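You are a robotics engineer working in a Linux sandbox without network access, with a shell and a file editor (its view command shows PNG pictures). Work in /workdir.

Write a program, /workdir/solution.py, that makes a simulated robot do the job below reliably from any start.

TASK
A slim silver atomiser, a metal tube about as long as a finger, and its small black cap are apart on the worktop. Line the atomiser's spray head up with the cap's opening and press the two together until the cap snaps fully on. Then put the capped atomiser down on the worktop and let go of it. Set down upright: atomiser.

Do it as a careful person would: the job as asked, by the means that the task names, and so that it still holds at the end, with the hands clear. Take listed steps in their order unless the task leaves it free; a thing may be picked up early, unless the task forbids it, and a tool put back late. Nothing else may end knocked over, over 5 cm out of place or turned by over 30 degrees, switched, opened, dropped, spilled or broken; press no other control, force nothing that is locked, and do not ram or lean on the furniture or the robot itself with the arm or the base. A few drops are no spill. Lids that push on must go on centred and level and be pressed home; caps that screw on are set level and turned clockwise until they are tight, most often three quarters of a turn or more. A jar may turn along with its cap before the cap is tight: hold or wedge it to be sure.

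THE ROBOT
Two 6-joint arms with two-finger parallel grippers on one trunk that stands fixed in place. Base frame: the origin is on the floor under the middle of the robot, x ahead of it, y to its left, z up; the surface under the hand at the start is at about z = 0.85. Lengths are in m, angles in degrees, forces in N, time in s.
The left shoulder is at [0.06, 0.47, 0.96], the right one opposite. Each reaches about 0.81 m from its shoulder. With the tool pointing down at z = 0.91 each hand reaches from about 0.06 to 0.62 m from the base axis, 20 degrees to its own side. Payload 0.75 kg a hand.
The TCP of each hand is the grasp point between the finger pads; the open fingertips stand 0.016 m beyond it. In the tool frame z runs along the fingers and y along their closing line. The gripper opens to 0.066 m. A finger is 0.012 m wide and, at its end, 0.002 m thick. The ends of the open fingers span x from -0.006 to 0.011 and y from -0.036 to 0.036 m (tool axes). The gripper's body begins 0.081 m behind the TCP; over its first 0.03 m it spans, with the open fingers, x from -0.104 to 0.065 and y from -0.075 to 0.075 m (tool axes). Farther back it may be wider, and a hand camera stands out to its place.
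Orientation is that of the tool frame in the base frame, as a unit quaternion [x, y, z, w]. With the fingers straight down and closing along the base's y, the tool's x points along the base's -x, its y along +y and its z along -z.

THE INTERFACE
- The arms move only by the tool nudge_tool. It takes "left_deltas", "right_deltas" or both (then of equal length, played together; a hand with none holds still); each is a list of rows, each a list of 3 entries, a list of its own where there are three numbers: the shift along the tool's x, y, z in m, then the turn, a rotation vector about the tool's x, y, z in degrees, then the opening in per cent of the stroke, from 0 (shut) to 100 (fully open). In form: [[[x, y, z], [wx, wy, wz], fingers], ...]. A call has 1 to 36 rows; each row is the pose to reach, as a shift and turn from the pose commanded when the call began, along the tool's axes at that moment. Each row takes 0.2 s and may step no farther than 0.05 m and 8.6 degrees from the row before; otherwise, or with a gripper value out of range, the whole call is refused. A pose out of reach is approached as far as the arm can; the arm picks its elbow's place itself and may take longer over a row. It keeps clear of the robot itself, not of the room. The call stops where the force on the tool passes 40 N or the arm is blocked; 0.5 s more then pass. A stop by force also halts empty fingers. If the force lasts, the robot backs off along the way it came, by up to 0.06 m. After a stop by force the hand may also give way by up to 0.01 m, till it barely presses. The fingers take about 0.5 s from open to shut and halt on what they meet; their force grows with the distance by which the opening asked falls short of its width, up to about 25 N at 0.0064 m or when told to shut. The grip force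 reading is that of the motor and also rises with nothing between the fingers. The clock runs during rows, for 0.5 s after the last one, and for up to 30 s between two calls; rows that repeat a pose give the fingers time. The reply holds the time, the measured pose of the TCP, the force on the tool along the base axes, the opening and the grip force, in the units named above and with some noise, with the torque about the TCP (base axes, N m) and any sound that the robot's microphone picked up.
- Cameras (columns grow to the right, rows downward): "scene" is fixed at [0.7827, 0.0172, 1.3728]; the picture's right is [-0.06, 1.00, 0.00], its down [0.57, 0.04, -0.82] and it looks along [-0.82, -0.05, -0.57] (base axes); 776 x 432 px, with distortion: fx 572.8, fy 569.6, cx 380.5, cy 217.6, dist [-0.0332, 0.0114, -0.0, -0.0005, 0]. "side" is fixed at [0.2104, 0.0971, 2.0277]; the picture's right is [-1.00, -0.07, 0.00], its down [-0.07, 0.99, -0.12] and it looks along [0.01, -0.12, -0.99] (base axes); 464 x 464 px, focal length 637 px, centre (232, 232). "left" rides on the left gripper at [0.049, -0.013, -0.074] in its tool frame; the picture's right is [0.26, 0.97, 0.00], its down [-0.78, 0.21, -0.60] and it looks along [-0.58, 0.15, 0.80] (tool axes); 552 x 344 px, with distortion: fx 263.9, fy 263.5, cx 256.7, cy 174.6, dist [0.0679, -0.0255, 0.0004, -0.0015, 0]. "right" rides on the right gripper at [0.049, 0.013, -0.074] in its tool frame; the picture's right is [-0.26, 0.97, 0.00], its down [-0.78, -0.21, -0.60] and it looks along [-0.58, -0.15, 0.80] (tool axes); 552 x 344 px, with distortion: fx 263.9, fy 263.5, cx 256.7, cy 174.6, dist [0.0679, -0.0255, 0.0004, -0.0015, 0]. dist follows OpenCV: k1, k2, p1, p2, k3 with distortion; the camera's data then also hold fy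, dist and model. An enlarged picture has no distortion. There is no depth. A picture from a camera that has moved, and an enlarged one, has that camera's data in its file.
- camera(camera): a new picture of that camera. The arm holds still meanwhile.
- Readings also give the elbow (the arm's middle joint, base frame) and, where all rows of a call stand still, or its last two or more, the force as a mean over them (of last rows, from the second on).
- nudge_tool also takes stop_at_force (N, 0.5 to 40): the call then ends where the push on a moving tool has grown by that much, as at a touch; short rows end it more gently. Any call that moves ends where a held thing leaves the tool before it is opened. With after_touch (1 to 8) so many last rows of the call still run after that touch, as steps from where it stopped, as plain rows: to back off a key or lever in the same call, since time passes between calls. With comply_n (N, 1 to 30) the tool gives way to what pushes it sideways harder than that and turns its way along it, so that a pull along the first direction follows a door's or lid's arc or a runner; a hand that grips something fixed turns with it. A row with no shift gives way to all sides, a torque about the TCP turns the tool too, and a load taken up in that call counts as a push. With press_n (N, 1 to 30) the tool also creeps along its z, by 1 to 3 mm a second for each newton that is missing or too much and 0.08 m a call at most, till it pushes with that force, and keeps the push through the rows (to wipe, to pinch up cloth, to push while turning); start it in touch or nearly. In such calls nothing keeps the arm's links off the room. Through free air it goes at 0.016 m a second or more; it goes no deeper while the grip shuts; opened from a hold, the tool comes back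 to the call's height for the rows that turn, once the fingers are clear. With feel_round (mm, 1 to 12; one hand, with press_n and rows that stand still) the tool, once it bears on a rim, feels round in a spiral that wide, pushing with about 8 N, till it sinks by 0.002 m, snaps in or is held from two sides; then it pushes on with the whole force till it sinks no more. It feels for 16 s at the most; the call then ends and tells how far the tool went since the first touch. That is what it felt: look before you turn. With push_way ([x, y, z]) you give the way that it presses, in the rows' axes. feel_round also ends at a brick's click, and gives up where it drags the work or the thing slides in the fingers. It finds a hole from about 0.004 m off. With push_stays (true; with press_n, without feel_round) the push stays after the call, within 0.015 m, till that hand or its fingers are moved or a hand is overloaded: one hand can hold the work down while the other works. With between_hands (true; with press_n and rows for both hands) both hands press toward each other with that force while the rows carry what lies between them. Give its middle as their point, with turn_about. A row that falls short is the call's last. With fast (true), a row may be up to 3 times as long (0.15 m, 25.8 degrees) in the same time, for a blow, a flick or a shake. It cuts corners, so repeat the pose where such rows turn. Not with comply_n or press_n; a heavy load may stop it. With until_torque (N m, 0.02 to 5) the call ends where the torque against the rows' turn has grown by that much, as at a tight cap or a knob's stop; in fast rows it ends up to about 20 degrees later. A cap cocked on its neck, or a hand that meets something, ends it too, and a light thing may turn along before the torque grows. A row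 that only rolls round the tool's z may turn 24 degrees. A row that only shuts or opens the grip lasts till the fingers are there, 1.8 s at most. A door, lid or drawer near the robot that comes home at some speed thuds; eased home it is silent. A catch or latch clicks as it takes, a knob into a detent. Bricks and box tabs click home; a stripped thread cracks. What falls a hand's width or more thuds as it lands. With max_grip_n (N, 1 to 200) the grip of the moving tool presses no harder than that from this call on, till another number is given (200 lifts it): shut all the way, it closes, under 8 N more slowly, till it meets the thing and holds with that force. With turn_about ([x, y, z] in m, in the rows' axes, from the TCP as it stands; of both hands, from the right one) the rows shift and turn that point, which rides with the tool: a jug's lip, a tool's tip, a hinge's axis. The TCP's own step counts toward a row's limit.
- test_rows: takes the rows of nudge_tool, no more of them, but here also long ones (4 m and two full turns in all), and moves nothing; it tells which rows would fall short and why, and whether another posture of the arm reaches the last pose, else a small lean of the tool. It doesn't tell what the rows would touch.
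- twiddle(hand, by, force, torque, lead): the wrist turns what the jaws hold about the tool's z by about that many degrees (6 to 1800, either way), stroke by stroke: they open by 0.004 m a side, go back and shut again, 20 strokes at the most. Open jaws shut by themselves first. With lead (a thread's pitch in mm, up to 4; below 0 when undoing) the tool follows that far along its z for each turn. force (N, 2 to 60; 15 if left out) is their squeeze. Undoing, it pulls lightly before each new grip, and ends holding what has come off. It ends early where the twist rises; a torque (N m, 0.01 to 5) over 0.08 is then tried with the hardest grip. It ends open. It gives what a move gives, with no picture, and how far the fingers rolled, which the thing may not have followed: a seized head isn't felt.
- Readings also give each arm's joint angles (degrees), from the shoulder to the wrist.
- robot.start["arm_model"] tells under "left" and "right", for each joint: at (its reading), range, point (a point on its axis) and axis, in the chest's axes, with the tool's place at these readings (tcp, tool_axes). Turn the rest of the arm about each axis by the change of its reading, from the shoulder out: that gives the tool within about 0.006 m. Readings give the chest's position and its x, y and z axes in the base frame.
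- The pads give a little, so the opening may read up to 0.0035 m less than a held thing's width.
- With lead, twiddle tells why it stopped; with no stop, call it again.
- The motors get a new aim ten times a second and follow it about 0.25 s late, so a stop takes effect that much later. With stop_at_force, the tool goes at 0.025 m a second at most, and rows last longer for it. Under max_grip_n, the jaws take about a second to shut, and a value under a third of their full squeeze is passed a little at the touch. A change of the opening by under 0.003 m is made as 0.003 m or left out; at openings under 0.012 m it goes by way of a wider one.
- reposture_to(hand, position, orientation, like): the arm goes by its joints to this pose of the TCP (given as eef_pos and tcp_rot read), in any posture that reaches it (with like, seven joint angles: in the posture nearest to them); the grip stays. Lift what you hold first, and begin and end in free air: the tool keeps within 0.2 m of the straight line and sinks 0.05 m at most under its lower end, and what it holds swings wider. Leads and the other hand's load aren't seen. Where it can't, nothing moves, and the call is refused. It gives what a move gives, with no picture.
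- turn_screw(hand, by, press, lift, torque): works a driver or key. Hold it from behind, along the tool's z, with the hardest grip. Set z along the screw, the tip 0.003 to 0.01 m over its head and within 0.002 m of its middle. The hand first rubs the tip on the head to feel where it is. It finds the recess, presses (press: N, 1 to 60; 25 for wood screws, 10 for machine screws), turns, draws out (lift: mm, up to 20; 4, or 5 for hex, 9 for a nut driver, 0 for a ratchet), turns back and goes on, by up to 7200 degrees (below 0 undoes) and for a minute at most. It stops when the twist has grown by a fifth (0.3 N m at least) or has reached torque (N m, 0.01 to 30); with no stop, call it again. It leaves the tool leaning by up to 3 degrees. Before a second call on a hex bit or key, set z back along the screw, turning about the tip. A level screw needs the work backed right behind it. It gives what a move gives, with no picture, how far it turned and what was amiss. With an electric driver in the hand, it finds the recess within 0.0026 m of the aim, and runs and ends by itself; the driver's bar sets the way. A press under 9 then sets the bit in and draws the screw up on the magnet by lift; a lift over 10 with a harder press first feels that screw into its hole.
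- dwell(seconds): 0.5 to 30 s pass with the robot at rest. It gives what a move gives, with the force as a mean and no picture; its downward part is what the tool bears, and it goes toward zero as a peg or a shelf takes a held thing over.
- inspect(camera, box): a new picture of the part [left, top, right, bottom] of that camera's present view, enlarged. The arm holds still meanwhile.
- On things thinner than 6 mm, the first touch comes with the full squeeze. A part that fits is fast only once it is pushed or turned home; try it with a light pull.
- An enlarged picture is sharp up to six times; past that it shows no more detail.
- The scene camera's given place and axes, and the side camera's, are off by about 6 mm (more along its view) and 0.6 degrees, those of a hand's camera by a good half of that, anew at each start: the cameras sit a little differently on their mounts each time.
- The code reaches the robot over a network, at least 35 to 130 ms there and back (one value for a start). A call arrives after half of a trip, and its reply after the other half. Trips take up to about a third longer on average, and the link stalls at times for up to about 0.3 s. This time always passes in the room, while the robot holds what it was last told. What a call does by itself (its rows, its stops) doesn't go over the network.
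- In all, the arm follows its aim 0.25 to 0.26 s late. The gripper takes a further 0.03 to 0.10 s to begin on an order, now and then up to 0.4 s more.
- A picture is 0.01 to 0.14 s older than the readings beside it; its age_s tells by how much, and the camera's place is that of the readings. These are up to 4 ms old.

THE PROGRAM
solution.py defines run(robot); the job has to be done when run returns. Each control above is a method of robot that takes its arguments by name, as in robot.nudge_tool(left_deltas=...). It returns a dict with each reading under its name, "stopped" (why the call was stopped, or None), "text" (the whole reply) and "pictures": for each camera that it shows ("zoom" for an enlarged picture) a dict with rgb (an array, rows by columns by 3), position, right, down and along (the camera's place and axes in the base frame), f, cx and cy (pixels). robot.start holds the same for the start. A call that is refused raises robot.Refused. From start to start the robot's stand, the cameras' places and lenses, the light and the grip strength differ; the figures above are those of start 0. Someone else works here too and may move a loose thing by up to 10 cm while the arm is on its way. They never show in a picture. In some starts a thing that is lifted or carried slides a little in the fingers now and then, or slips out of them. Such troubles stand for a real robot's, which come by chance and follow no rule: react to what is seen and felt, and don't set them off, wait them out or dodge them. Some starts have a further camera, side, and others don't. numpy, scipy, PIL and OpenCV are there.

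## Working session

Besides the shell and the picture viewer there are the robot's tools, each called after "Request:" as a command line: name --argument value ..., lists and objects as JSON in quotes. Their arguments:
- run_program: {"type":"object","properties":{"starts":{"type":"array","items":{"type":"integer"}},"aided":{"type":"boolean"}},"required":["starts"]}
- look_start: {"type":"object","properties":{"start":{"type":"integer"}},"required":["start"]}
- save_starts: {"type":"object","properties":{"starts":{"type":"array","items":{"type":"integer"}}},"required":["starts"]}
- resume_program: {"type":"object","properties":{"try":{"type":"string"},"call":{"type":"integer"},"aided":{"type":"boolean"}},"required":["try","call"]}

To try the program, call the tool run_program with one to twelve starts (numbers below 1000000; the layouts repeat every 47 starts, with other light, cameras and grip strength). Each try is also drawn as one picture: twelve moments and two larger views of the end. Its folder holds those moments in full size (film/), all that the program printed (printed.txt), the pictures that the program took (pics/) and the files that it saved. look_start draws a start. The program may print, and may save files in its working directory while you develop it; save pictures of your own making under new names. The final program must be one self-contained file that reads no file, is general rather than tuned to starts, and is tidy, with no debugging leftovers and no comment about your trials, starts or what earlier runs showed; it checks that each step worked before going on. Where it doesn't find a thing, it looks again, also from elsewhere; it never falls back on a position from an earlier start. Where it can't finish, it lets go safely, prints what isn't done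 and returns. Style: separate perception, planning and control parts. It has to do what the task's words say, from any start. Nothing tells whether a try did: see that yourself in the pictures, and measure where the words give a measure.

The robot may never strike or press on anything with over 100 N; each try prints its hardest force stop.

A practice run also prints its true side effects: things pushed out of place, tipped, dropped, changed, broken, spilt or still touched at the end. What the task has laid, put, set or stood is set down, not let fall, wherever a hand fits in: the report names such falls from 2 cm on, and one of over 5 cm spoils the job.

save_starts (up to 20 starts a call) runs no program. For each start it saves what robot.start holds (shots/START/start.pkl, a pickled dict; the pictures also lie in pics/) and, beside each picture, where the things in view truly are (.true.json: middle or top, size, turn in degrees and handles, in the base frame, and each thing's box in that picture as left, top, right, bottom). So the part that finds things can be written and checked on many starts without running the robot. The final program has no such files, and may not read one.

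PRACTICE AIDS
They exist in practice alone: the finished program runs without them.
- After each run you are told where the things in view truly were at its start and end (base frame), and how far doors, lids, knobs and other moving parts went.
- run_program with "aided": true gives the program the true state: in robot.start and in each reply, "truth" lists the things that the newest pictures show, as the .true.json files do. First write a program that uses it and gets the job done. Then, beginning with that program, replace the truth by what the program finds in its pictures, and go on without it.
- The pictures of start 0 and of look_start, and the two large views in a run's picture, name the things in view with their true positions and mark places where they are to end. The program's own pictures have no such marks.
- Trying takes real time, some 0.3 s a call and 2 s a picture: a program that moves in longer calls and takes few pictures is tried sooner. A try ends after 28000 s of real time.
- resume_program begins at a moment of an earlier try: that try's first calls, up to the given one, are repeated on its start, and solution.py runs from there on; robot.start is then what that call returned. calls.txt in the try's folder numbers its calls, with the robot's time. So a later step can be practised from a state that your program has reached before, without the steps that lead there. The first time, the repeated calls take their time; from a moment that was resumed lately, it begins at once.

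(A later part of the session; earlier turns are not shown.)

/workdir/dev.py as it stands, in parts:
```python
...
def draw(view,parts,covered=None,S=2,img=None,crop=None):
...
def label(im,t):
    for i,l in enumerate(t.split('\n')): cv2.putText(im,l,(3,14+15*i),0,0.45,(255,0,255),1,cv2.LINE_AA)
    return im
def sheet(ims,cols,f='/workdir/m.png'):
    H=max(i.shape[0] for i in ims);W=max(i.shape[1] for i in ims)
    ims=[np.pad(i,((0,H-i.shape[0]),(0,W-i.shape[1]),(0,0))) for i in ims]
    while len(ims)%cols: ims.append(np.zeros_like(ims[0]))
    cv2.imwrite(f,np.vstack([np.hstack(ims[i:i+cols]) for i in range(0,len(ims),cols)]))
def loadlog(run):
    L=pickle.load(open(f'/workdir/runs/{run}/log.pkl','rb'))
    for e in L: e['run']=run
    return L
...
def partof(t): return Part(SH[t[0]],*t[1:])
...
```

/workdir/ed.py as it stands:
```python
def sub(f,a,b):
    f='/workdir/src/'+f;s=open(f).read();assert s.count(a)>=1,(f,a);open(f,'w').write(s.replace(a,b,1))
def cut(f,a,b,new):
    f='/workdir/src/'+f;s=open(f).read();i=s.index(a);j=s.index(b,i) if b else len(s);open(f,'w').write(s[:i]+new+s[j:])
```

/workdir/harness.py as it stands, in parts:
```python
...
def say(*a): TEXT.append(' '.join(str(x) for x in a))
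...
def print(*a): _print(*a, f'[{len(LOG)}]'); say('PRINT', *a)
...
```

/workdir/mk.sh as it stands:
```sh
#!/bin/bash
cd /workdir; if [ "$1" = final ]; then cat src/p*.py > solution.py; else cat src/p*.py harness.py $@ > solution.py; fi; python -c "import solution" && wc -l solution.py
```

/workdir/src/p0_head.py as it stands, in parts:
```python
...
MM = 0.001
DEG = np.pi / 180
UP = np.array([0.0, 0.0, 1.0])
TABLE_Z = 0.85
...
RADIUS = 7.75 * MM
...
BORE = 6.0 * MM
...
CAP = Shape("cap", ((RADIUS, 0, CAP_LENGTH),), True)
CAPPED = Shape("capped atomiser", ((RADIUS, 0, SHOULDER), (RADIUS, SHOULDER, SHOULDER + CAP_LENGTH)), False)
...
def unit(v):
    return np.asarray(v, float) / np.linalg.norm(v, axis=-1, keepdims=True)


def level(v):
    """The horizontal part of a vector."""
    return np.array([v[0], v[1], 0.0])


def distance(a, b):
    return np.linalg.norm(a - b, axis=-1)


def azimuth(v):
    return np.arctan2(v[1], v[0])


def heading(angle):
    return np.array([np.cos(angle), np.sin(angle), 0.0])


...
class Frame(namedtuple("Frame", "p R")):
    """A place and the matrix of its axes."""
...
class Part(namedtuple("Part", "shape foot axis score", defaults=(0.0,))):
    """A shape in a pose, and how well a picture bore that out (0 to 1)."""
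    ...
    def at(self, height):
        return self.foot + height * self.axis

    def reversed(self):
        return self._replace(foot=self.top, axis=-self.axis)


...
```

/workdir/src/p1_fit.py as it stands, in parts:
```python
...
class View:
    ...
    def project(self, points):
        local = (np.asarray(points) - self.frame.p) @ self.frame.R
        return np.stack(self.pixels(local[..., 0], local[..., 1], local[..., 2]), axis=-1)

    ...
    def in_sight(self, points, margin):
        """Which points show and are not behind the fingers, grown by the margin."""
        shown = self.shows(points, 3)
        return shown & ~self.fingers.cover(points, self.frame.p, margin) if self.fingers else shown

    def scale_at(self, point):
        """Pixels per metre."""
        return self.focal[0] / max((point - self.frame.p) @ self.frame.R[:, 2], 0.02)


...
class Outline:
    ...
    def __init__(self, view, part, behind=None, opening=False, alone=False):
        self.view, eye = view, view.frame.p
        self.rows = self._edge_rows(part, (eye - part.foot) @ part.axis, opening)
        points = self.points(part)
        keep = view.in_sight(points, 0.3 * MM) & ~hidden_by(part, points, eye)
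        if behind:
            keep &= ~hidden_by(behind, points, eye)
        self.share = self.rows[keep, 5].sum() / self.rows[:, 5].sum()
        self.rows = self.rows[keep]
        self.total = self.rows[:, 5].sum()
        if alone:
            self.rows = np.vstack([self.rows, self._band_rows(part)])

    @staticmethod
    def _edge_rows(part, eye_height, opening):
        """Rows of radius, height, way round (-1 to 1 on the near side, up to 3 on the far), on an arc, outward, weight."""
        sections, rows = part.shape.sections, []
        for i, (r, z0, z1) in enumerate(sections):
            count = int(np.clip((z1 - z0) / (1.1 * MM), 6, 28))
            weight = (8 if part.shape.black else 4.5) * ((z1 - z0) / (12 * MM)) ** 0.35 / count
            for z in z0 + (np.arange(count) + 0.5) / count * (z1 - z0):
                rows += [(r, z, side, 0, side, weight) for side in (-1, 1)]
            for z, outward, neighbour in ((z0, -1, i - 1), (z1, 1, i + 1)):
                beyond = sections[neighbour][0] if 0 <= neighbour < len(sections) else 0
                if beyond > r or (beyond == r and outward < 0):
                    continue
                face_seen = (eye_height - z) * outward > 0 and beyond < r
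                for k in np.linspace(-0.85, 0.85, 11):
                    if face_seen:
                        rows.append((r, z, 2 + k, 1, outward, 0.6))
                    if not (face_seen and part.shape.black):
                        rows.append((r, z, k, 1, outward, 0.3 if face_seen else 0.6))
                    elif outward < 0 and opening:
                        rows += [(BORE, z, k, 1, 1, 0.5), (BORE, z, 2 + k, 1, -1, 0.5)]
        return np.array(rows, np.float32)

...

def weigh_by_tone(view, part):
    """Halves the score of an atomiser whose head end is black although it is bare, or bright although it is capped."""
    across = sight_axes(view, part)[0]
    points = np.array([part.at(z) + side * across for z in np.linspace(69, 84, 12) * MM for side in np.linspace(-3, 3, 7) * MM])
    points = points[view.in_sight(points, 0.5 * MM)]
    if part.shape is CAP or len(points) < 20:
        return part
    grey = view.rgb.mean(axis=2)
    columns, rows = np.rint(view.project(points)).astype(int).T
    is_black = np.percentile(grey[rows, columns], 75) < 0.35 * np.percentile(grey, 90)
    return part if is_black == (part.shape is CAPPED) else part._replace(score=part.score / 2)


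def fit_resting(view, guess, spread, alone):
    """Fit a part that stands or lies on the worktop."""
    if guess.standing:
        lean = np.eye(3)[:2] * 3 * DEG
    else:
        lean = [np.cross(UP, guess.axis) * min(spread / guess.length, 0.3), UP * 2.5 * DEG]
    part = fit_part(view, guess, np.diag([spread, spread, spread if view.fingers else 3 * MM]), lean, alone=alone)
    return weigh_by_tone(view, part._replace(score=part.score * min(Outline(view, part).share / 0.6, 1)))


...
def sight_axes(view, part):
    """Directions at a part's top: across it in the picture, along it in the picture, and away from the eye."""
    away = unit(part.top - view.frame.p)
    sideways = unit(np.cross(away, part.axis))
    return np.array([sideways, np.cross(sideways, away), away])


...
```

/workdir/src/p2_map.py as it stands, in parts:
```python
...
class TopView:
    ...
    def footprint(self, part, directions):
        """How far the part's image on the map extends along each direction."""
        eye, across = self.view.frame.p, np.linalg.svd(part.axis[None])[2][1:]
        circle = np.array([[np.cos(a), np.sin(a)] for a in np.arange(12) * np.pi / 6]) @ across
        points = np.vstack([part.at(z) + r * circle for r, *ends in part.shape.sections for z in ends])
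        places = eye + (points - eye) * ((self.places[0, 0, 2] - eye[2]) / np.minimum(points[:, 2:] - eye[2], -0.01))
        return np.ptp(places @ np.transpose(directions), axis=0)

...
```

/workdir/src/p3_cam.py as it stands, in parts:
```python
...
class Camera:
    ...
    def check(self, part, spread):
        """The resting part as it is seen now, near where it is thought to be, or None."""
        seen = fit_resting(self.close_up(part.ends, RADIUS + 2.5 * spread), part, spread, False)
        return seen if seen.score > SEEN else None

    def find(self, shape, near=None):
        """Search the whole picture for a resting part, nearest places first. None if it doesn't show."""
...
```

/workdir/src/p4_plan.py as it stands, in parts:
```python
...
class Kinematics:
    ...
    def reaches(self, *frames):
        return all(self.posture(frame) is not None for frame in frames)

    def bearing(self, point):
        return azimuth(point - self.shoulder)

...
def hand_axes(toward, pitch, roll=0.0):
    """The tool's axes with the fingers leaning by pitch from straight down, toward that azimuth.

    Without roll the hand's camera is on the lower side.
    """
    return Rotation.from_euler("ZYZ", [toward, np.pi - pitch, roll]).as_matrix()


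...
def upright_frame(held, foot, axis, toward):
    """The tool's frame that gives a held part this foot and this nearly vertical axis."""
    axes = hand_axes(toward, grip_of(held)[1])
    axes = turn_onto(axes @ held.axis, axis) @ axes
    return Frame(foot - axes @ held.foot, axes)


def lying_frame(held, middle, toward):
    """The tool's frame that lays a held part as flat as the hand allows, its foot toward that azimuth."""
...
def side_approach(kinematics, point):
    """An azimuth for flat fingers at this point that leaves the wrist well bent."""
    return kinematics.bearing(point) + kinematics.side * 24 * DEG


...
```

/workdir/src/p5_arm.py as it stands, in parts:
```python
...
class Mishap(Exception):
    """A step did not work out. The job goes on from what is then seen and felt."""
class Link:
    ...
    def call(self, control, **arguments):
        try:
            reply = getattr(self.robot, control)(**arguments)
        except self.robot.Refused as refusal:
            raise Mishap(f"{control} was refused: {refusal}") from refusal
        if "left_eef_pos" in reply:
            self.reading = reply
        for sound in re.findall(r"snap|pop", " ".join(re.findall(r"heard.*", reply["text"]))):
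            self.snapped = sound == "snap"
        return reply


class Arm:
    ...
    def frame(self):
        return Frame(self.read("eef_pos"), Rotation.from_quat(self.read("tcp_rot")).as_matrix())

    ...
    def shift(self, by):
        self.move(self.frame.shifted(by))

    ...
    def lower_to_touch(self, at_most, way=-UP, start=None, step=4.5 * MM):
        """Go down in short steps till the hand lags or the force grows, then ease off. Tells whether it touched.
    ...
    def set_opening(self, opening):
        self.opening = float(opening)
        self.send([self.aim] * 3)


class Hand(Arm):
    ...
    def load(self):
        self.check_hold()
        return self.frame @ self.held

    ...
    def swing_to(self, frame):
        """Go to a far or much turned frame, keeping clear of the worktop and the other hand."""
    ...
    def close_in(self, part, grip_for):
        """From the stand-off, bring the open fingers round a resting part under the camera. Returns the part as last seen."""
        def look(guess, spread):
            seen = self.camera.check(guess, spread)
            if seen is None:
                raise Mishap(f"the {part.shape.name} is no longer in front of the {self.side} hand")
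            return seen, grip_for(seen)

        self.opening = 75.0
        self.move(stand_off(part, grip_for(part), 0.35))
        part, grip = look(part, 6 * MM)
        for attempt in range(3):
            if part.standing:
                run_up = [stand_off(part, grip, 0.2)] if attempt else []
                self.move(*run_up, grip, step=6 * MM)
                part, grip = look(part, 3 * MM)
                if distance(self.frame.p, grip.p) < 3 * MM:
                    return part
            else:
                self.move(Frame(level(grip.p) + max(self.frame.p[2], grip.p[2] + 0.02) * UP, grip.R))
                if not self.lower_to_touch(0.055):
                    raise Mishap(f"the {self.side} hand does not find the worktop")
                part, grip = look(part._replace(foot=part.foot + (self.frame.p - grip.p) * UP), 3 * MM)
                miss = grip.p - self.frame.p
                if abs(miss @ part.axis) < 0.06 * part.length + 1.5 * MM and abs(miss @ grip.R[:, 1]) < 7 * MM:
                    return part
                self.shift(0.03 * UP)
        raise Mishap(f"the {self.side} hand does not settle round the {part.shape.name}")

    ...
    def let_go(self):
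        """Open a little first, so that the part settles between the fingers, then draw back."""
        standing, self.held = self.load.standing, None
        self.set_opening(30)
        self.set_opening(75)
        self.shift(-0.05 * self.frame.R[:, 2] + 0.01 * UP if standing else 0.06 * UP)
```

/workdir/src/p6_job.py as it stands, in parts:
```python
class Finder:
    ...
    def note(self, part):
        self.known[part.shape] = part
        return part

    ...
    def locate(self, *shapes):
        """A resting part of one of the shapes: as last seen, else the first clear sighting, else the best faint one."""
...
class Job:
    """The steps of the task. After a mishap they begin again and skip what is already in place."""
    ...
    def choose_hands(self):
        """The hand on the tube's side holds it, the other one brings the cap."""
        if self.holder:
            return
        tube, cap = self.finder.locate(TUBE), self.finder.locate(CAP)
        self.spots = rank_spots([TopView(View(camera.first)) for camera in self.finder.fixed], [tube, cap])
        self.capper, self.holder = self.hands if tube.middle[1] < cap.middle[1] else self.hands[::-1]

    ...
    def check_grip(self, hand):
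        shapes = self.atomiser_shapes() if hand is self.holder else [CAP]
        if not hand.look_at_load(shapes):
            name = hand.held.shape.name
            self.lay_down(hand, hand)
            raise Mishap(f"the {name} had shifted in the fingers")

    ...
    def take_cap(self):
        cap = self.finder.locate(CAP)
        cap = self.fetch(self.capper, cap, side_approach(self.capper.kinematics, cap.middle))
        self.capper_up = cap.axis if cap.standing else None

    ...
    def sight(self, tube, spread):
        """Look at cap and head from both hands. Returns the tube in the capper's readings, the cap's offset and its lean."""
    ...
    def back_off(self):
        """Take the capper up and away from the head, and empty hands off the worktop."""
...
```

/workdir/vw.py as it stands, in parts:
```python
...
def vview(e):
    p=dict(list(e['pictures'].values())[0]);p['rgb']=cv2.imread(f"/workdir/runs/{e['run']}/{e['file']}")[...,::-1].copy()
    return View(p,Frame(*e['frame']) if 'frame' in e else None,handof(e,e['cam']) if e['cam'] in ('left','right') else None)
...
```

View /workdir/m.png

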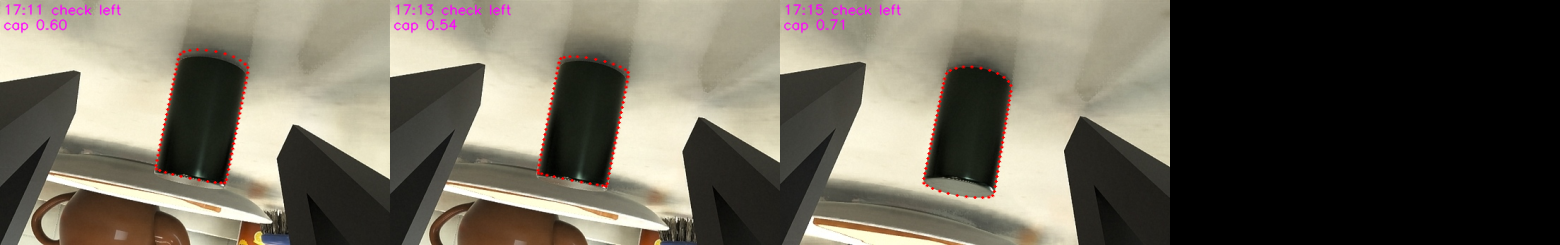

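```bash
cd /workdir && python - <<'E'
from ed import *
sub('p1_fit.py','self.rows = self._edge_rows(part, (eye - part.foot) @ part.axis, opening)','self.rows = self._edge_rows(part, eye, opening)')
sub('p1_fit.py','def _edge_rows(part, eye_height, opening):','def _edge_rows(part, eye, opening):')
cut('p1_fit.py','                face_seen = (eye_height','        return np.array(rows, np.float32)','''                facing = unit(eye - part.at(z)) @ part.axis * outward
                if facing <= 0 or beyond == r:
                    near, far = 0.6, 0
                elif part.shape.black:
                    near, far = (0.45, 0.45) if facing < 0.3 else (0, 0.6)
                else:
                    near, far = 0.3, 0.6
                for k in np.linspace(-0.85, 0.85, 11):
                    rows += [(r, z, k, 1, outward, near), (r, z, 2 + k, 1, outward, far)]
                    if opening and outward < 0 and far:
                        rows += [(BORE, z, k, 1, 1, 0.5), (BORE, z, 2 + k, 1, -1, 0.5)]
''')
sub('p1_fit.py','        return np.array(rows, np.float32)','        return np.array([row for row in rows if row[5]], np.float32)')
sub('p1_fit.py','''on an arc, outward, weight."""''','''on an arc, outward, weight.

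        The near rim of a black face shows only at a grazing angle, where the face shines.
        """''')
sub('p5_arm.py','if distance(self.frame.p, grip.p) < 3 * MM:','if distance(self.frame.p, grip.p) < (3 + 1.5 * attempt) * MM:')
E
cat > f11.py <<'E'
from vw import *
ims=[]
for run,I in (('021_start17',(9,11,13,15)),('020_start10',(52,54)),('019_start3',(49,51))):
    L=loadlog(run)
    for i in I:
        e=L[i]
        if not e['fits']: continue
        v=vview(e);f=fit_resting(v,partof(e['fits'][0]['guess']),3*MM,False);print(run,i,round(f.score,2),np.round(f.middle*1000,1),np.round(f.axis,2));ims.append(draw(v,[f],crop=195))
sheet(ims,8)
E
python f11.py
cat > sc1.py <<'E'

def scenario(robot):
    job = Job(robot); job.choose_hands(); c = job.capper
    def take():
        for j in range(4):
            try: job.back_off(); job.take_cap(); job.check_grip(c); return
            except Mishap as m: print('M', m)
        raise Mishap('no')
    take()
    rng = np.random.default_rng(int(abs(robot.start['left_eef_pos'][0]) * 1e4))
    spot = level(c.load.middle) + TABLE_Z * UP
    for k in range(3):
        b = c.kinematics.bearing(spot)
        c.swing_to(lying_frame(c.held, spot + 0.045 * UP, b + rng.uniform(-60, 80) * DEG))
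        c.held = None; c.set_opening(75); robot.dwell(seconds=2); c.shift(0.04 * UP)
        cap = job.finder.locate(CAP); say('LOCATED', cap)
        for ax in (cap.axis, -cap.axis):
            try:
                axes = hand_axes(azimuth(ax), 25 * DEG)
                f = Frame(cap.middle - axes @ np.array([0, 0, 0.07]), axes)
                if c.kinematics.reaches(f) and ax @ heading(b) > -0.3:
                    c.opening = 100.0; c.swing_to(f); s = c.camera.find(CAP, cap)
                    if s: c.camera.check(s, 2 * MM)
            except Mishap as m: say('M', m)
        take()
        if k < 2:
            c.swing_to(upright_frame(c.held, spot + 0.02 * UP, UP, side_approach(c.kinematics, spot))); c.lower_to_touch(0.05); c.let_go()
            job.finder.note(Part(CAP, spot, UP)); take()
E
./mk.sh sc1.py
```

```text
021_start17 9 0.75 [444.9 130.6 859.7] [0.03 0.   1.  ]
021_start17 11 0.63 [444.3 131.8 860.9] [-0.02  0.    1.  ]
021_start17 13 0.56 [444.6 131.4 860.3] [ 0.08 -0.    1.  ]
021_start17 15 0.69 [446.  129.8 862.7] [0.02 0.01 1.  ]
020_start10 52 0.76 [351.7  30.6 860.5] [ 0.01 -0.    1.  ]
020_start10 54 0.62 [351.   31.1 861.2] [-0.01  0.01  1.  ]
019_start3 49 0.61 [384.5  81.3 857.5] [0.01 0.05 1.  ]
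019_start3 51 0.59 [384.   82.9 856.1] [0.01 0.05 1.  ]
1641 solution.py
```

Request:
run_program --starts '[17,19,21]' --aided true

```text
start 17: the program crashed; ended at 321 s after 196 calls; force stops 0; side effects: atomiser/cap tipped; picture: runs/022_start17/film.png
truly, at the start (base frame, m): atomiser middle [0.417, 0.0, 0.858], turned -90.0 degrees; worktop top [0.68, -0.12, 0.85], turned -90.0 degrees; atomiser cap middle [0.45, 0.13, 0.862], turned -90.0 degrees; kitchen scale tare button middle [0.604, -0.205, 0.869], slid to -0.0 (shut 0.0, open 0.002); kitchen scale middle [0.69, -0.15, 0.859], turned -90.0 degrees; tumbler middle [0.615, -0.34, 0.896], turned -90.0 degrees; top right drawer middle [0.542, -0.118, 0.689], slid to 0.0 (shut 0.0, open 0.4); cereal bowl middle [0.66, 0.27, 0.884], turned -90.0 degrees; slice of bread middle [0.679, 0.069, 0.863]; side plate middle [0.68, 0.07, 0.86], turned -90.0 degrees
truly, at the end (base frame, m): atomiser middle [0.417, 0.0, 0.858], turned -90.0 degrees; worktop top [0.68, -0.12, 0.85], turned -90.0 degrees; atomiser cap middle [0.43, 0.094, 0.858], turned -99.0 degrees; slice of bread middle [0.679, 0.069, 0.863]; side plate middle [0.68, 0.07, 0.86], turned -90.0 degrees; cereal bowl middle [0.66, 0.27, 0.884], turned -90.0 degrees; top right drawer middle [0.542, -0.118, 0.689], slid to 0.0 (shut 0.0, open 0.4); top left drawer middle [0.542, 0.328, 0.689], slid to 0.0 (shut 0.0, open 0.4); kitchen scale tare button middle [0.604, -0.205, 0.869], slid to -0.0 (shut 0.0, open 0.002); kitchen scale middle [0.69, -0.15, 0.859], turned -90.0 degrees; tumbler middle [0.615, -0.34, 0.896], turned -90.0 degrees; sponge middle [0.63, 0.43, 0.866]; dish brush middle [0.785, 0.29, 0.87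], turned -87.0 degrees; tea bag middle [0.822, 0.05, 0.854], turned -84.0 degrees; mug middle [0.625, -0.51, 0.897], turned -110.0 degrees
truly, parts that move: kitchen scale tare button slides from 0 (shut) to 2 (open) mm: -0 at the start, -0 to -0 on the way, -0 at the end; top right drawer slides from 0 (shut) to 400 (open) mm: 0 at the start, 0 to 0 on the way, 0 at the end; top left drawer slides from 0 (shut) to 400 (open) mm: 0 at the start, 0 to 0 on the way, 0 at the end
M the cap had to be laid within easier reach [64]
M the cap had to be laid within easier reach [110]
M the cap had to be laid within easier reach [155]
M the cap had to be laid within easier reach [195]
calls 195 pics 52 cpu 47 t 320.7
Traceback (most recent call last):
  File "solution.py", line 1610, in run
    try: (scenario if 'scenario' in globals() else _run)(robot)
         ~~~~~~~~~~~~~~~~~~~~~~~~~~~~~~~~~~~~~~~~~~~~~~~^^^^^^^
  File "solution.py", line 1638, in scenario
    take()
    ~~~~^^
  File "solution.py", line 1621, in take
    raise Mishap('no')
<run_path>.Mishap: no

start 19: the program crashed; ended at 576 s after 332 calls; force stops 0; side effects: atomiser/cap tipped; picture: runs/022_start19/film.png
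truly, at the start (base frame, m): atomiser middle [0.367, -0.1, 0.858], turned -90.0 degrees; worktop top [0.63, -0.22, 0.85], turned -90.0 degrees; atomiser cap middle [0.4, 0.03, 0.862], turned -90.0 degrees; cereal bowl middle [0.61, 0.17, 0.884], turned -90.0 degrees; kitchen scale tare button middle [0.554, -0.305, 0.869], slid to -0.0 (shut 0.0, open 0.002); slice of bread middle [0.629, -0.031, 0.863]; side plate middle [0.63, -0.03, 0.86], turned -90.0 degrees; sponge middle [0.58, 0.33, 0.866]; kitchen scale middle [0.64, -0.25, 0.859], turned -90.0 degrees; tumbler middle [0.565, -0.44, 0.896], turned -90.0 degrees; dish brush middle [0.735, 0.19, 0.87], turned -87.0 degrees
truly, at the end (base frame, m): atomiser middle [0.367, -0.1, 0.858], turned -90.0 degrees; worktop top [0.63, -0.22, 0.85], turned -90.0 degrees; atomiser cap middle [0.354, -0.001, 0.858], turned -116.0 degrees; slice of bread middle [0.631, -0.028, 0.863]; side plate middle [0.631, -0.033, 0.86], turned -93.0 degrees; cereal bowl middle [0.61, 0.17, 0.884], turned -90.0 degrees; top right drawer middle [0.492, -0.218, 0.689], slid to 0.0 (shut 0.0, open 0.4); top left drawer middle [0.492, 0.228, 0.689], slid to 0.0 (shut 0.0, open 0.4); tumbler middle [0.565, -0.44, 0.896], turned -90.0 degrees; kitchen scale middle [0.64, -0.25, 0.859], turned -90.0 degrees; sponge middle [0.58, 0.33, 0.866]; dish brush middle [0.735, 0.19, 0.87], turned -87.0 degrees; tea bag middle [0.772, -0.05, 0.854], turned -84.0 degrees
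truly, parts that move: kitchen scale tare button slides from 0 (shut) to 2 (open) mm: -0 at the start, -0 to -0 on the way, -0 at the end; top right drawer slides from 0 (shut) to 400 (open) mm: 0 at the start, 0 to 0 on the way, 0 at the end; top left drawer slides from 0 (shut) to 400 (open) mm: 0 at the start, 0 to 0 on the way, 0 at the end; middle left drawer slides from 0 (shut) to 400 (open) mm: 0 at the start, 0 to 0 on the way, 0 at the end
M the cap is out of reach [132]
M the cap had to be laid within easier reach [283]
M the cap has moved [288]
M the cap has moved [292]
M the cap had to be laid within easier reach [329]
calls 329 pics 134 cpu 126 t 575.9
Traceback (most recent call last):
  File "solution.py", line 1610, in run
    try: (scenario if 'scenario' in globals() else _run)(robot)
         ~~~~~~~~~~~~~~~~~~~~~~~~~~~~~~~~~~~~~~~~~~~~~~~^^^^^^^
  File "solution.py", line 1638, in scenario
    take()
    ~~~~^^
  File "solution.py", line 1621, in take
    raise Mishap('no')
<run_path>.Mishap: no

start 21: the program crashed; ended at 449 s after 268 calls; force stops 0; side effects: atomiser/cap tipped; picture: runs/022_start21/film.png
truly, at the start (base frame, m): atomiser middle [0.417, 0.0, 0.858], turned -90.0 degrees; worktop top [0.68, -0.12, 0.85], turned -90.0 degrees; atomiser cap middle [0.45, 0.13, 0.862], turned -90.0 degrees; kitchen scale tare button middle [0.604, -0.205, 0.869], slid to -0.0 (shut 0.0, open 0.002); cereal bowl middle [0.66, 0.27, 0.884], turned -90.0 degrees; sponge middle [0.63, 0.43, 0.866]; kitchen scale middle [0.69, -0.15, 0.859], turned -90.0 degrees; top right drawer middle [0.542, -0.118, 0.689], slid to 0.0 (shut 0.0, open 0.4); slice of bread middle [0.679, 0.069, 0.863]; tumbler middle [0.615,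 -0.34, 0.896], turned -90.0 degrees; side plate middle [0.68, 0.07, 0.86], turned -90.0 degrees; top left drawer middle [0.542, 0.328, 0.689], slid to 0.0 (shut 0.0, open 0.4)
truly, at the end (base frame, m): atomiser middle [0.417, 0.0, 0.858], turned -90.0 degrees; worktop top [0.68, -0.12, 0.85], turned -90.0 degrees; atomiser cap middle [0.53, 0.068, 0.858], turned 49.0 degrees; tumbler middle [0.615, -0.34, 0.896], turned -90.0 degrees; kitchen scale tare button middle [0.604, -0.205, 0.869], slid to -0.0 (shut 0.0, open 0.002); cereal bowl middle [0.66, 0.27, 0.884], turned -90.0 degrees; sponge middle [0.63, 0.43, 0.866]; mug middle [0.625, -0.51, 0.897], turned -110.0 degrees
truly, parts that move: kitchen scale tare button slides from 0 (shut) to 2 (open) mm: -0 at the start, -0 to -0 on the way, -0 at the end; top right drawer slides from 0 (shut) to 400 (open) mm: 0 at the start, 0 to 0 on the way, 0 at the end; top left drawer slides from 0 (shut) to 400 (open) mm: 0 at the start, 0 to 0 on the way, 0 at the end; middle left drawer slides from 0 (shut) to 400 (open) mm: 0 at the start, 0 to 0 on the way, 0 at the end
M the cap has moved [41]
M the cap had to be laid within easier reach [77]
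M the cap had to be laid within easier reach [168]
M the cap is out of reach [225]
M the cap is out of reach [238]
M the cap is out of reach [242]
M the cap is out of reach [265]
calls 265 pics 105 cpu 101 t 448.7
Traceback (most recent call last):
  File "solution.py", line 1610, in run
    try: (scenario if 'scenario' in globals() else _run)(robot)
         ~~~~~~~~~~~~~~~~~~~~~~~~~~~~~~~~~~~~~~~~~~~~~~~^^^^^^^
  File "solution.py", line 1638, in scenario
    take()
    ~~~~^^
  File "solution.py", line 1621, in take
    raise Mishap('no')
<run_path>.Mishap: no
```

```bash
cd /workdir && cat > cs.py <<'E'
# compact list of the pictures with fits: run from to
from dev import *
run=sorted(glob.glob(f'/workdir/runs/*_start{sys.argv[1]}'))[-1].split('/')[-1] if '_' not in sys.argv[1] else sys.argv[1]
L=loadlog(run);T={}
for i,e in enumerate(L):
    for t in e['truth'] or []: T[t['name']]=t
    if not int(sys.argv[2])<=i<=int(sys.argv[3]) or not e['fits']: continue
    f=max((partof(f['fit']) for f in e['fits']),key=lambda p:p.score);t=T['atomiser cap' if f.shape.black else 'atomiser']
    print(i,e['tag'].split('/')[-1][:6],e['cam'][:3],f.shape.name[:6],' '.join(f"{x['fit'][3]:.2f}{'s' if abs(x['fit'][2][2])>.7 else ''}"[1:] for x in e['fits']),'d',np.round((f.middle-t['centre'])*1000).astype(int),'az',round(azimuth(f.axis)/DEG) if not f.standing else 'up','T',t['centre'][:2],round(t['yaw']),t['tilt'])
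E
python cs.py 19 15 200; python vw.py W390 17:check | head
```

```text
15 find sid atomis .01 .03 d [ 160 -143    0] az -88 T [0.367, -0.1] -90 90
22 find lef atomis .06 .07 d [266 -58  -6] az 4 T [0.367, -0.1] -90 90
26 find rig atomis .50 .15 d [-8  9 -3] az -175 T [0.367, -0.1] -90 90
28 find sce cap .80s .46 .46 .16 d [-3  5  2] az up T [0.4, 0.03] -90 0
32 find lef cap .78s .33 .12 .11 d [10 20 -5] az up T [0.4, 0.03] -90 0
35 find lef cap .74s .32 .29 .13 d [11 18 -3] az up T [0.4, 0.03] -90 0
37 check lef cap .75s d [11 17  0] az up T [0.4, 0.03] -90 0
39 check lef cap .69s d [11 17  1] az up T [0.4, 0.03] -90 0
42 look_a lef cap .62s d [ 9 16 -1] az up T [0.402, 0.03] -89 0
48 find sce cap .76s .41 .41 .19 d [-1  5  1] az up T [0.498, 0.071] 147 0
51 find lef cap .40 .80s .11 .39 d [ 0 10 -3] az up T [0.498, 0.071] 147 0
52 check lef cap .83s d [-1 10 -3] az up T [0.498, 0.071] 147 0
55 find lef cap .32 .72s .25 .20 d [ 6 19 -6] az up T [0.498, 0.071] 147 0
57 check lef cap .67s d [ 9 18 -1] az up T [0.498, 0.071] 147 0
59 check lef cap .65s d [ 9 16  0] az up T [0.498, 0.071] 147 0
62 look_a lef cap .58s d [ 7 17 -2] az up T [0.5, 0.075] 147 1
79 find lef cap .76s .31 .11 .11 d [10 19 -4] az up T [0.404, 0.024] 137 0
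81 check lef cap .76s d [11 18  0] az up T [0.404, 0.024] 137 0
83 check lef cap .67s d [11 17  1] az up T [0.404, 0.024] 137 0
86 look_a lef cap .59s d [ 9 16 -1] az up T [0.403, 0.027] 138 0
92 find sce cap .42 .14 .13 .09s .47 d [-2  6 -3] az -3 T [0.535, 0.029] -91 90
94 find sid cap .23 .13 .23s .02 .21 d [-7  5  6] az up T [0.535, 0.029] -91 90
95 find sid cap .10 d [-264 -381    0] az 128 T [0.535, 0.029] -91 90
98 find sce cap .44 .14 .12 .08s .45 d [-2  6 -4] az -3 T [0.535, 0.029] -91 90
100 find sid cap .22 .12 .25s .21 .20 d [-7  5  5] az up T [0.535, 0.029] -91 90
101 find sid cap .09 d [-264 -381    0] az 128 T [0.535, 0.029] -91 90
102 find sid cap .00 d [-245  357    0] az 105 T [0.535, 0.029] -91 90
105 find lef cap .20 .26 d [-114   94    9] az 172 T [0.535, 0.029] -91 90
106 find lef cap .24 .25 d [-230  -35   -1] az -35 T [0.535, 0.029] -91 90
109 find lef cap .24 .26 d [-109  -43   -5] az -35 T [0.535, 0.029] -91 90
110 find lef cap .26 d [ -4 100  -8] az 144 T [0.535, 0.029] -91 90
113 find lef cap .20 .27 d [-99 301  -7] az 144 T [0.535, 0.029] -91 90
114 find lef cap .24 .22 d [-205  158   -2] az -35 T [0.535, 0.029] -91 90
115 find lef cap 0.05 d [ 121 -197   -1] az -125 T [0.535, 0.029] -91 90
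119 find rig cap .22 .32 d [-104 -199   -7] az -143 T [0.535, 0.029] -91 90
122 find rig cap .09 d [  33 -323    0] az -117 T [0.535, 0.029] -91 90
125 find rig cap .12 d [  18 -310    1] az -81 T [0.535, 0.029] -91 90
126 find rig cap .22 .32 d [ -86 -399   -4] az -143 T [0.535, 0.029] -91 90
127 find rig cap 0.01 d [120 100 -10] az 71 T [0.535, 0.029] -91 90
131 find lef cap .28 d [34 81 -3] az -178 T [0.535, 0.029] -91 90
133 find sce cap .47 .11 .11 .09s .46 d [-1  5 -2] az 177 T [0.535, 0.029] -91 90
135 find sid cap .12 .30s d [-253 -376    5] az up T [0.535, 0.029] -91 90
136 find sid cap .33s d [-265 -412    4] az up T [0.535, 0.029] -91 90
139 find sce cap .42 .15 .09 .09s .45 d [-2  6 -3] az -3 T [0.535, 0.029] -91 90
141 find sid cap .22 .13 .24s .02 .16 d [-7  5  4] az up T [0.535, 0.029] -91 90
142 find sid cap .11 .27s d [-254 -376    5] az up T [0.535, 0.029] -91 90
143 find sid cap .33s d [-266 -413    4] az up T [0.535, 0.029] -91 90
146 find lef cap .25 .26 .19 .26s d [-251  -52   -5] az -35 T [0.535, 0.029] -91 90
147 find lef cap .25 .20 d [-101  118    5] az 176 T [0.535, 0.029] -91 90
148 find lef cap 0.08 d [137  65   3] az -95 T [0.535, 0.029] -91 90
151 find lef cap .27 .29 d [-124  -66   -6] az -35 T [0.535, 0.029] -91 90
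154 find lef cap .20 .26 d [-84 322  -6] az 144 T [0.535, 0.029] -91 90
158 find rig cap .22 .30 d [-105 -201   -7] az -143 T [0.535, 0.029] -91 90
159 find rig cap .27 .29 d [-250   -9    1] az -76 T [0.535, 0.029] -91 90
162 find rig cap .11 d [  36 -318    0] az -129 T [0.535, 0.029] -91 90
165 find rig cap .13 d [  16 -303   -6] az -86 T [0.535, 0.029] -91 90
166 find rig cap .21 .30 d [ -87 -398   -2] az -144 T [0.535, 0.029] -91 90
167 find rig cap 0.01 d [121  99 -11] az 77 T [0.535, 0.029] -91 90
171 find lef cap .54 .53 .54 d [-4  6 -8] az -179 T [0.535, 0.029] -91 90
173 check lef cap .72 d [ 1  9 -6] az -178 T [0.535, 0.029] -91 90
182 check lef cap .67 d [ 1 10 -7] az -178 T [0.535, 0.028] -91 90
185 look_a lef cap .67 d [ 1 10 -5] az 179 T [0.535, 0.028] 81 87
```

View /workdir/m.png

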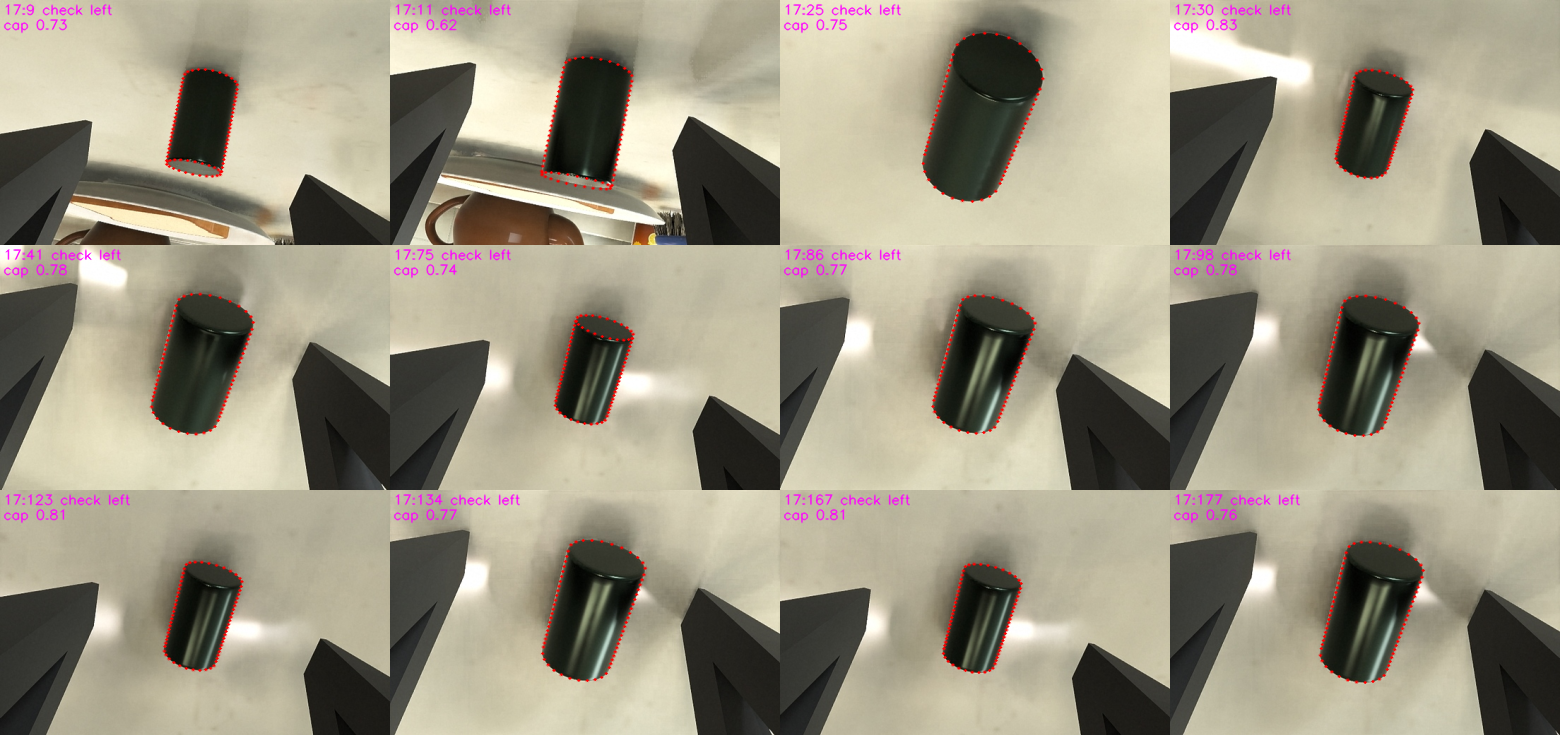

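```bash
cd /workdir && cat > f12.py <<'E'
from vw import *
ims=[]
for run in ('022_start19','022_start21'):
    for i,e in enumerate(loadlog(run)):
        if e['fits'] and e['cam'] in('left','right'):
            f=max((partof(f['fit']) for f in e['fits']),key=lambda p:p.score)
            if f.shape.black and f.score>0.45 and (not f.standing or i in (32,51)):
                v=vview(e);im=draw(v,[],S=2);c=v.project(f.middle)*2;h=0.018*v.scale_at(f.middle)*2
                M=np.array([[65/h,0,65-c[0]*65/h],[0,65/h,65-c[1]*65/h]]);im=cv2.warpAffine(im,M,(130,130),flags=cv2.INTER_AREA)
                im=(255*(im/255.)**0.6).astype(np.uint8)
                ims.append(label(im,f"{run[9:]}:{i} {unit(v.frame.p-f.middle)@f.axis:.1f}"))
sheet(ims,12)
E
python f12.py; python cs.py 19 0 14
```

```text
1 find sce atomis .36 .14 d [-3  2  4] az 179 T [0.367, -0.1] -90 90
2 find sce atomis 0.00s d [186 412  35] az up T [0.367, -0.1] -90 90
4 find sid atomis .28 0.05 d [ 2  5 -4] az -180 T [0.367, -0.1] -90 90
5 find sid atomis .06 .06 d [215  56  -1] az 105 T [0.367, -0.1] -90 90
6 find sid atomis .03 .01 d [166 254  -1] az 112 T [0.367, -0.1] -90 90
10 find sce atomis .34 .14 d [-3  1  4] az 180 T [0.367, -0.1] -90 90
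11 find sce atomis 0.01s d [186 412  34] az up T [0.367, -0.1] -90 90
13 find sid atomis .25 0.06 d [ 2  5 -4] az -180 T [0.367, -0.1] -90 90
14 find sid atomis .06 .06 d [215  55  -2] az 106 T [0.367, -0.1] -90 90
```

View /workdir/m.png

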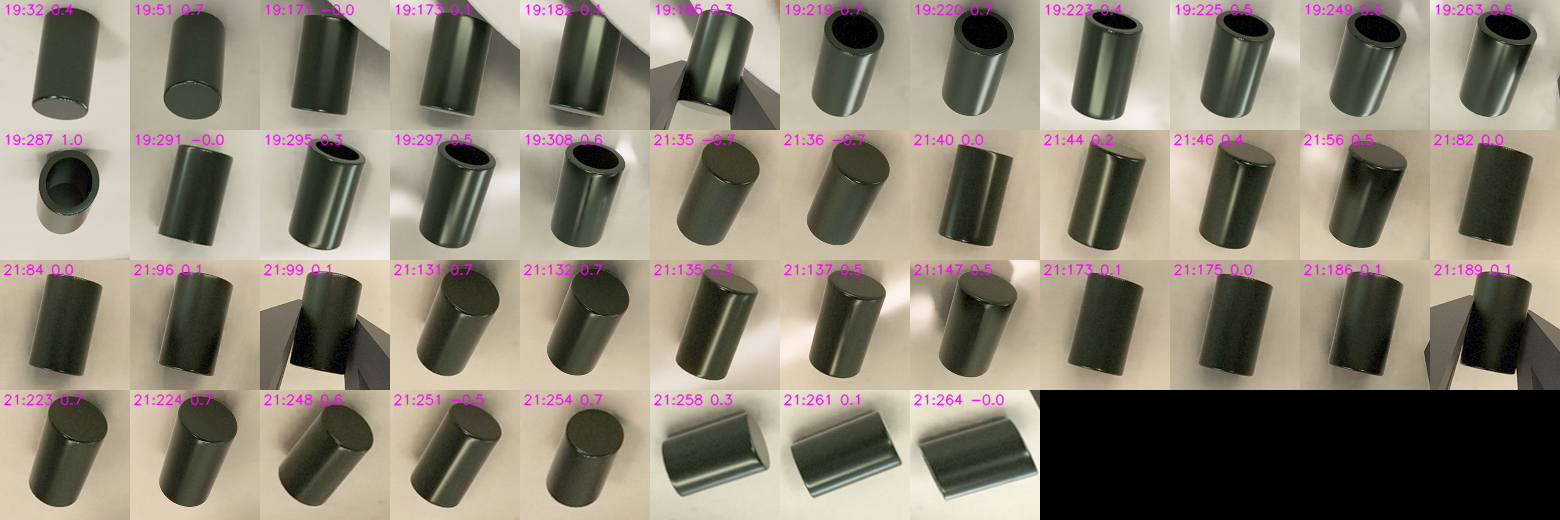

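```bash
cd /workdir && python - <<'E'
from ed import *
cut('p1_fit.py','def weigh_by_tone','def fit_resting(','''def weigh_by_tone(view, part):
    """Halves the score of an atomiser whose head end is black although it is bare, or bright although it is capped."""
    across = sight_axes(view, part)[0]
    head = view.greys([part.at(z) + side * across for z in np.linspace(69, 84, 12) * MM for side in np.linspace(-3, 3, 7) * MM])
    if part.shape is CAP or len(head) < 20:
        return part
    is_black = np.percentile(head, 75) < 0.35 * np.percentile(view.rgb.mean(axis=2), 90)
    return part if is_black == (part.shape is CAPPED) else part._replace(score=part.score / 2)


def orient_cap(view, cap):
    """The cap turned the right way round, if one of its ends shows well: the open one is a ring round a darker hole."""
    near_end = cap if unit(view.frame.p - cap.middle) @ cap.axis < 0 else cap.reversed()
    if unit(near_end.foot - view.frame.p) @ near_end.axis < 0.25 or view.scale_at(cap.middle) < 3 / MM:
        return cap
    hole, ring = (view.greys(near_end.circle(0, radius, 40)) for radius in (BORE / 2, (BORE + RADIUS) / 2))
    if min(len(hole), len(ring)) < 20:
        return cap
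    return near_end if np.median(hole) < 0.6 * np.median(ring) else near_end.reversed()


''')
sub('p1_fit.py','''    def scale_at(self, point):''','''    def greys(self, points):
        """The brightness at those of the points that are in sight."""
        points = np.asarray(points)
        columns, rows = np.rint(self.project(points[self.in_sight(points, 0.5 * MM)])).astype(int).T
        return self.rgb[rows, columns].mean(axis=1)

    def scale_at(self, point):''')
sub('p0_head.py','''    def reversed(self):''','''    def circle(self, height, radius, count):
        angles = np.arange(count) * 2 * np.pi / count
        return self.at(height) + radius * np.c_[np.cos(angles), np.sin(angles)] @ np.linalg.svd(self.axis[None])[2][1:]

    def reversed(self):''')
cut('p2_map.py','        eye, across = self.view.frame.p, np.linalg.svd','        places = eye +','''        eye = self.view.frame.p
        points = np.vstack([part.circle(z, r, 12) for r, *ends in part.shape.sections for z in ends])
''')
E
cat > f13.py <<'E'
from vw import *
R=[]
for run in [x.split('/')[-1] for x in sorted(glob.glob('/workdir/runs/02*'))]:
    for i,e in enumerate(loadlog(run)):
        if e['fits'] and e['tag'].split('/')[-1] in ('find','check'):
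            cap=max((partof(f['fit']) for f in e['fits']),key=lambda p:p.score)
            if cap.shape.black and cap.score>0.4:
                view=vview(e);near_end = cap if unit(view.frame.p - cap.middle) @ cap.axis < 0 else cap.reversed()
                fa=unit(near_end.foot - view.frame.p) @ near_end.axis
                hole, ring = (view.greys(near_end.circle(0, radius, 40)) for radius in (BORE / 2, (BORE + RADIUS) / 2))
                if fa>0.15 and len(hole)>20: R.append((round(np.median(hole)/np.median(ring),2),run[1:].replace('_start','_'),i,e['cam'][:2],round(fa,2),round(view.scale_at(cap.middle)/1000,1),int(np.median(ring))))
R.sort();print(len(R));[print(*r) for r in R[:22]]
E
python f13.py
```

```text
143
0.0 22_19 219 le 0.67 4.8 16
0.0 22_19 220 le 0.7 8.0 15
0.0 22_19 225 le 0.46 5.1 37
0.0 22_19 249 le 0.51 6.4 23
0.0 22_19 263 le 0.47 6.9 34
0.0 22_19 295 le 0.27 4.7 58
0.0 22_19 297 le 0.41 5.1 40
0.0 22_21 78 sc 0.56 5.1 26
0.01 22_19 223 le 0.3 4.7 57
0.02 22_19 308 le 0.47 6.7 39
0.02 22_21 169 sc 0.58 5.1 26
0.03 22_17 20 sc 0.22 4.9 58
0.03 22_17 70 sc 0.39 4.6 36
0.03 22_17 118 sc 0.39 4.5 38
0.03 22_17 162 sc 0.39 4.5 37
0.03 22_21 127 sc 0.18 5.7 91
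0.24 22_19 287 le 0.97 5.8 22
0.67 21_18 23 sc 0.9 5.0 15
0.69 20_11 8 sc 0.84 4.8 8
0.85 21_17 3 sc 0.92 4.6 11
0.85 22_17 3 sc 0.92 4.6 11
0.86 22_21 254 le 0.73 3.5 19
```

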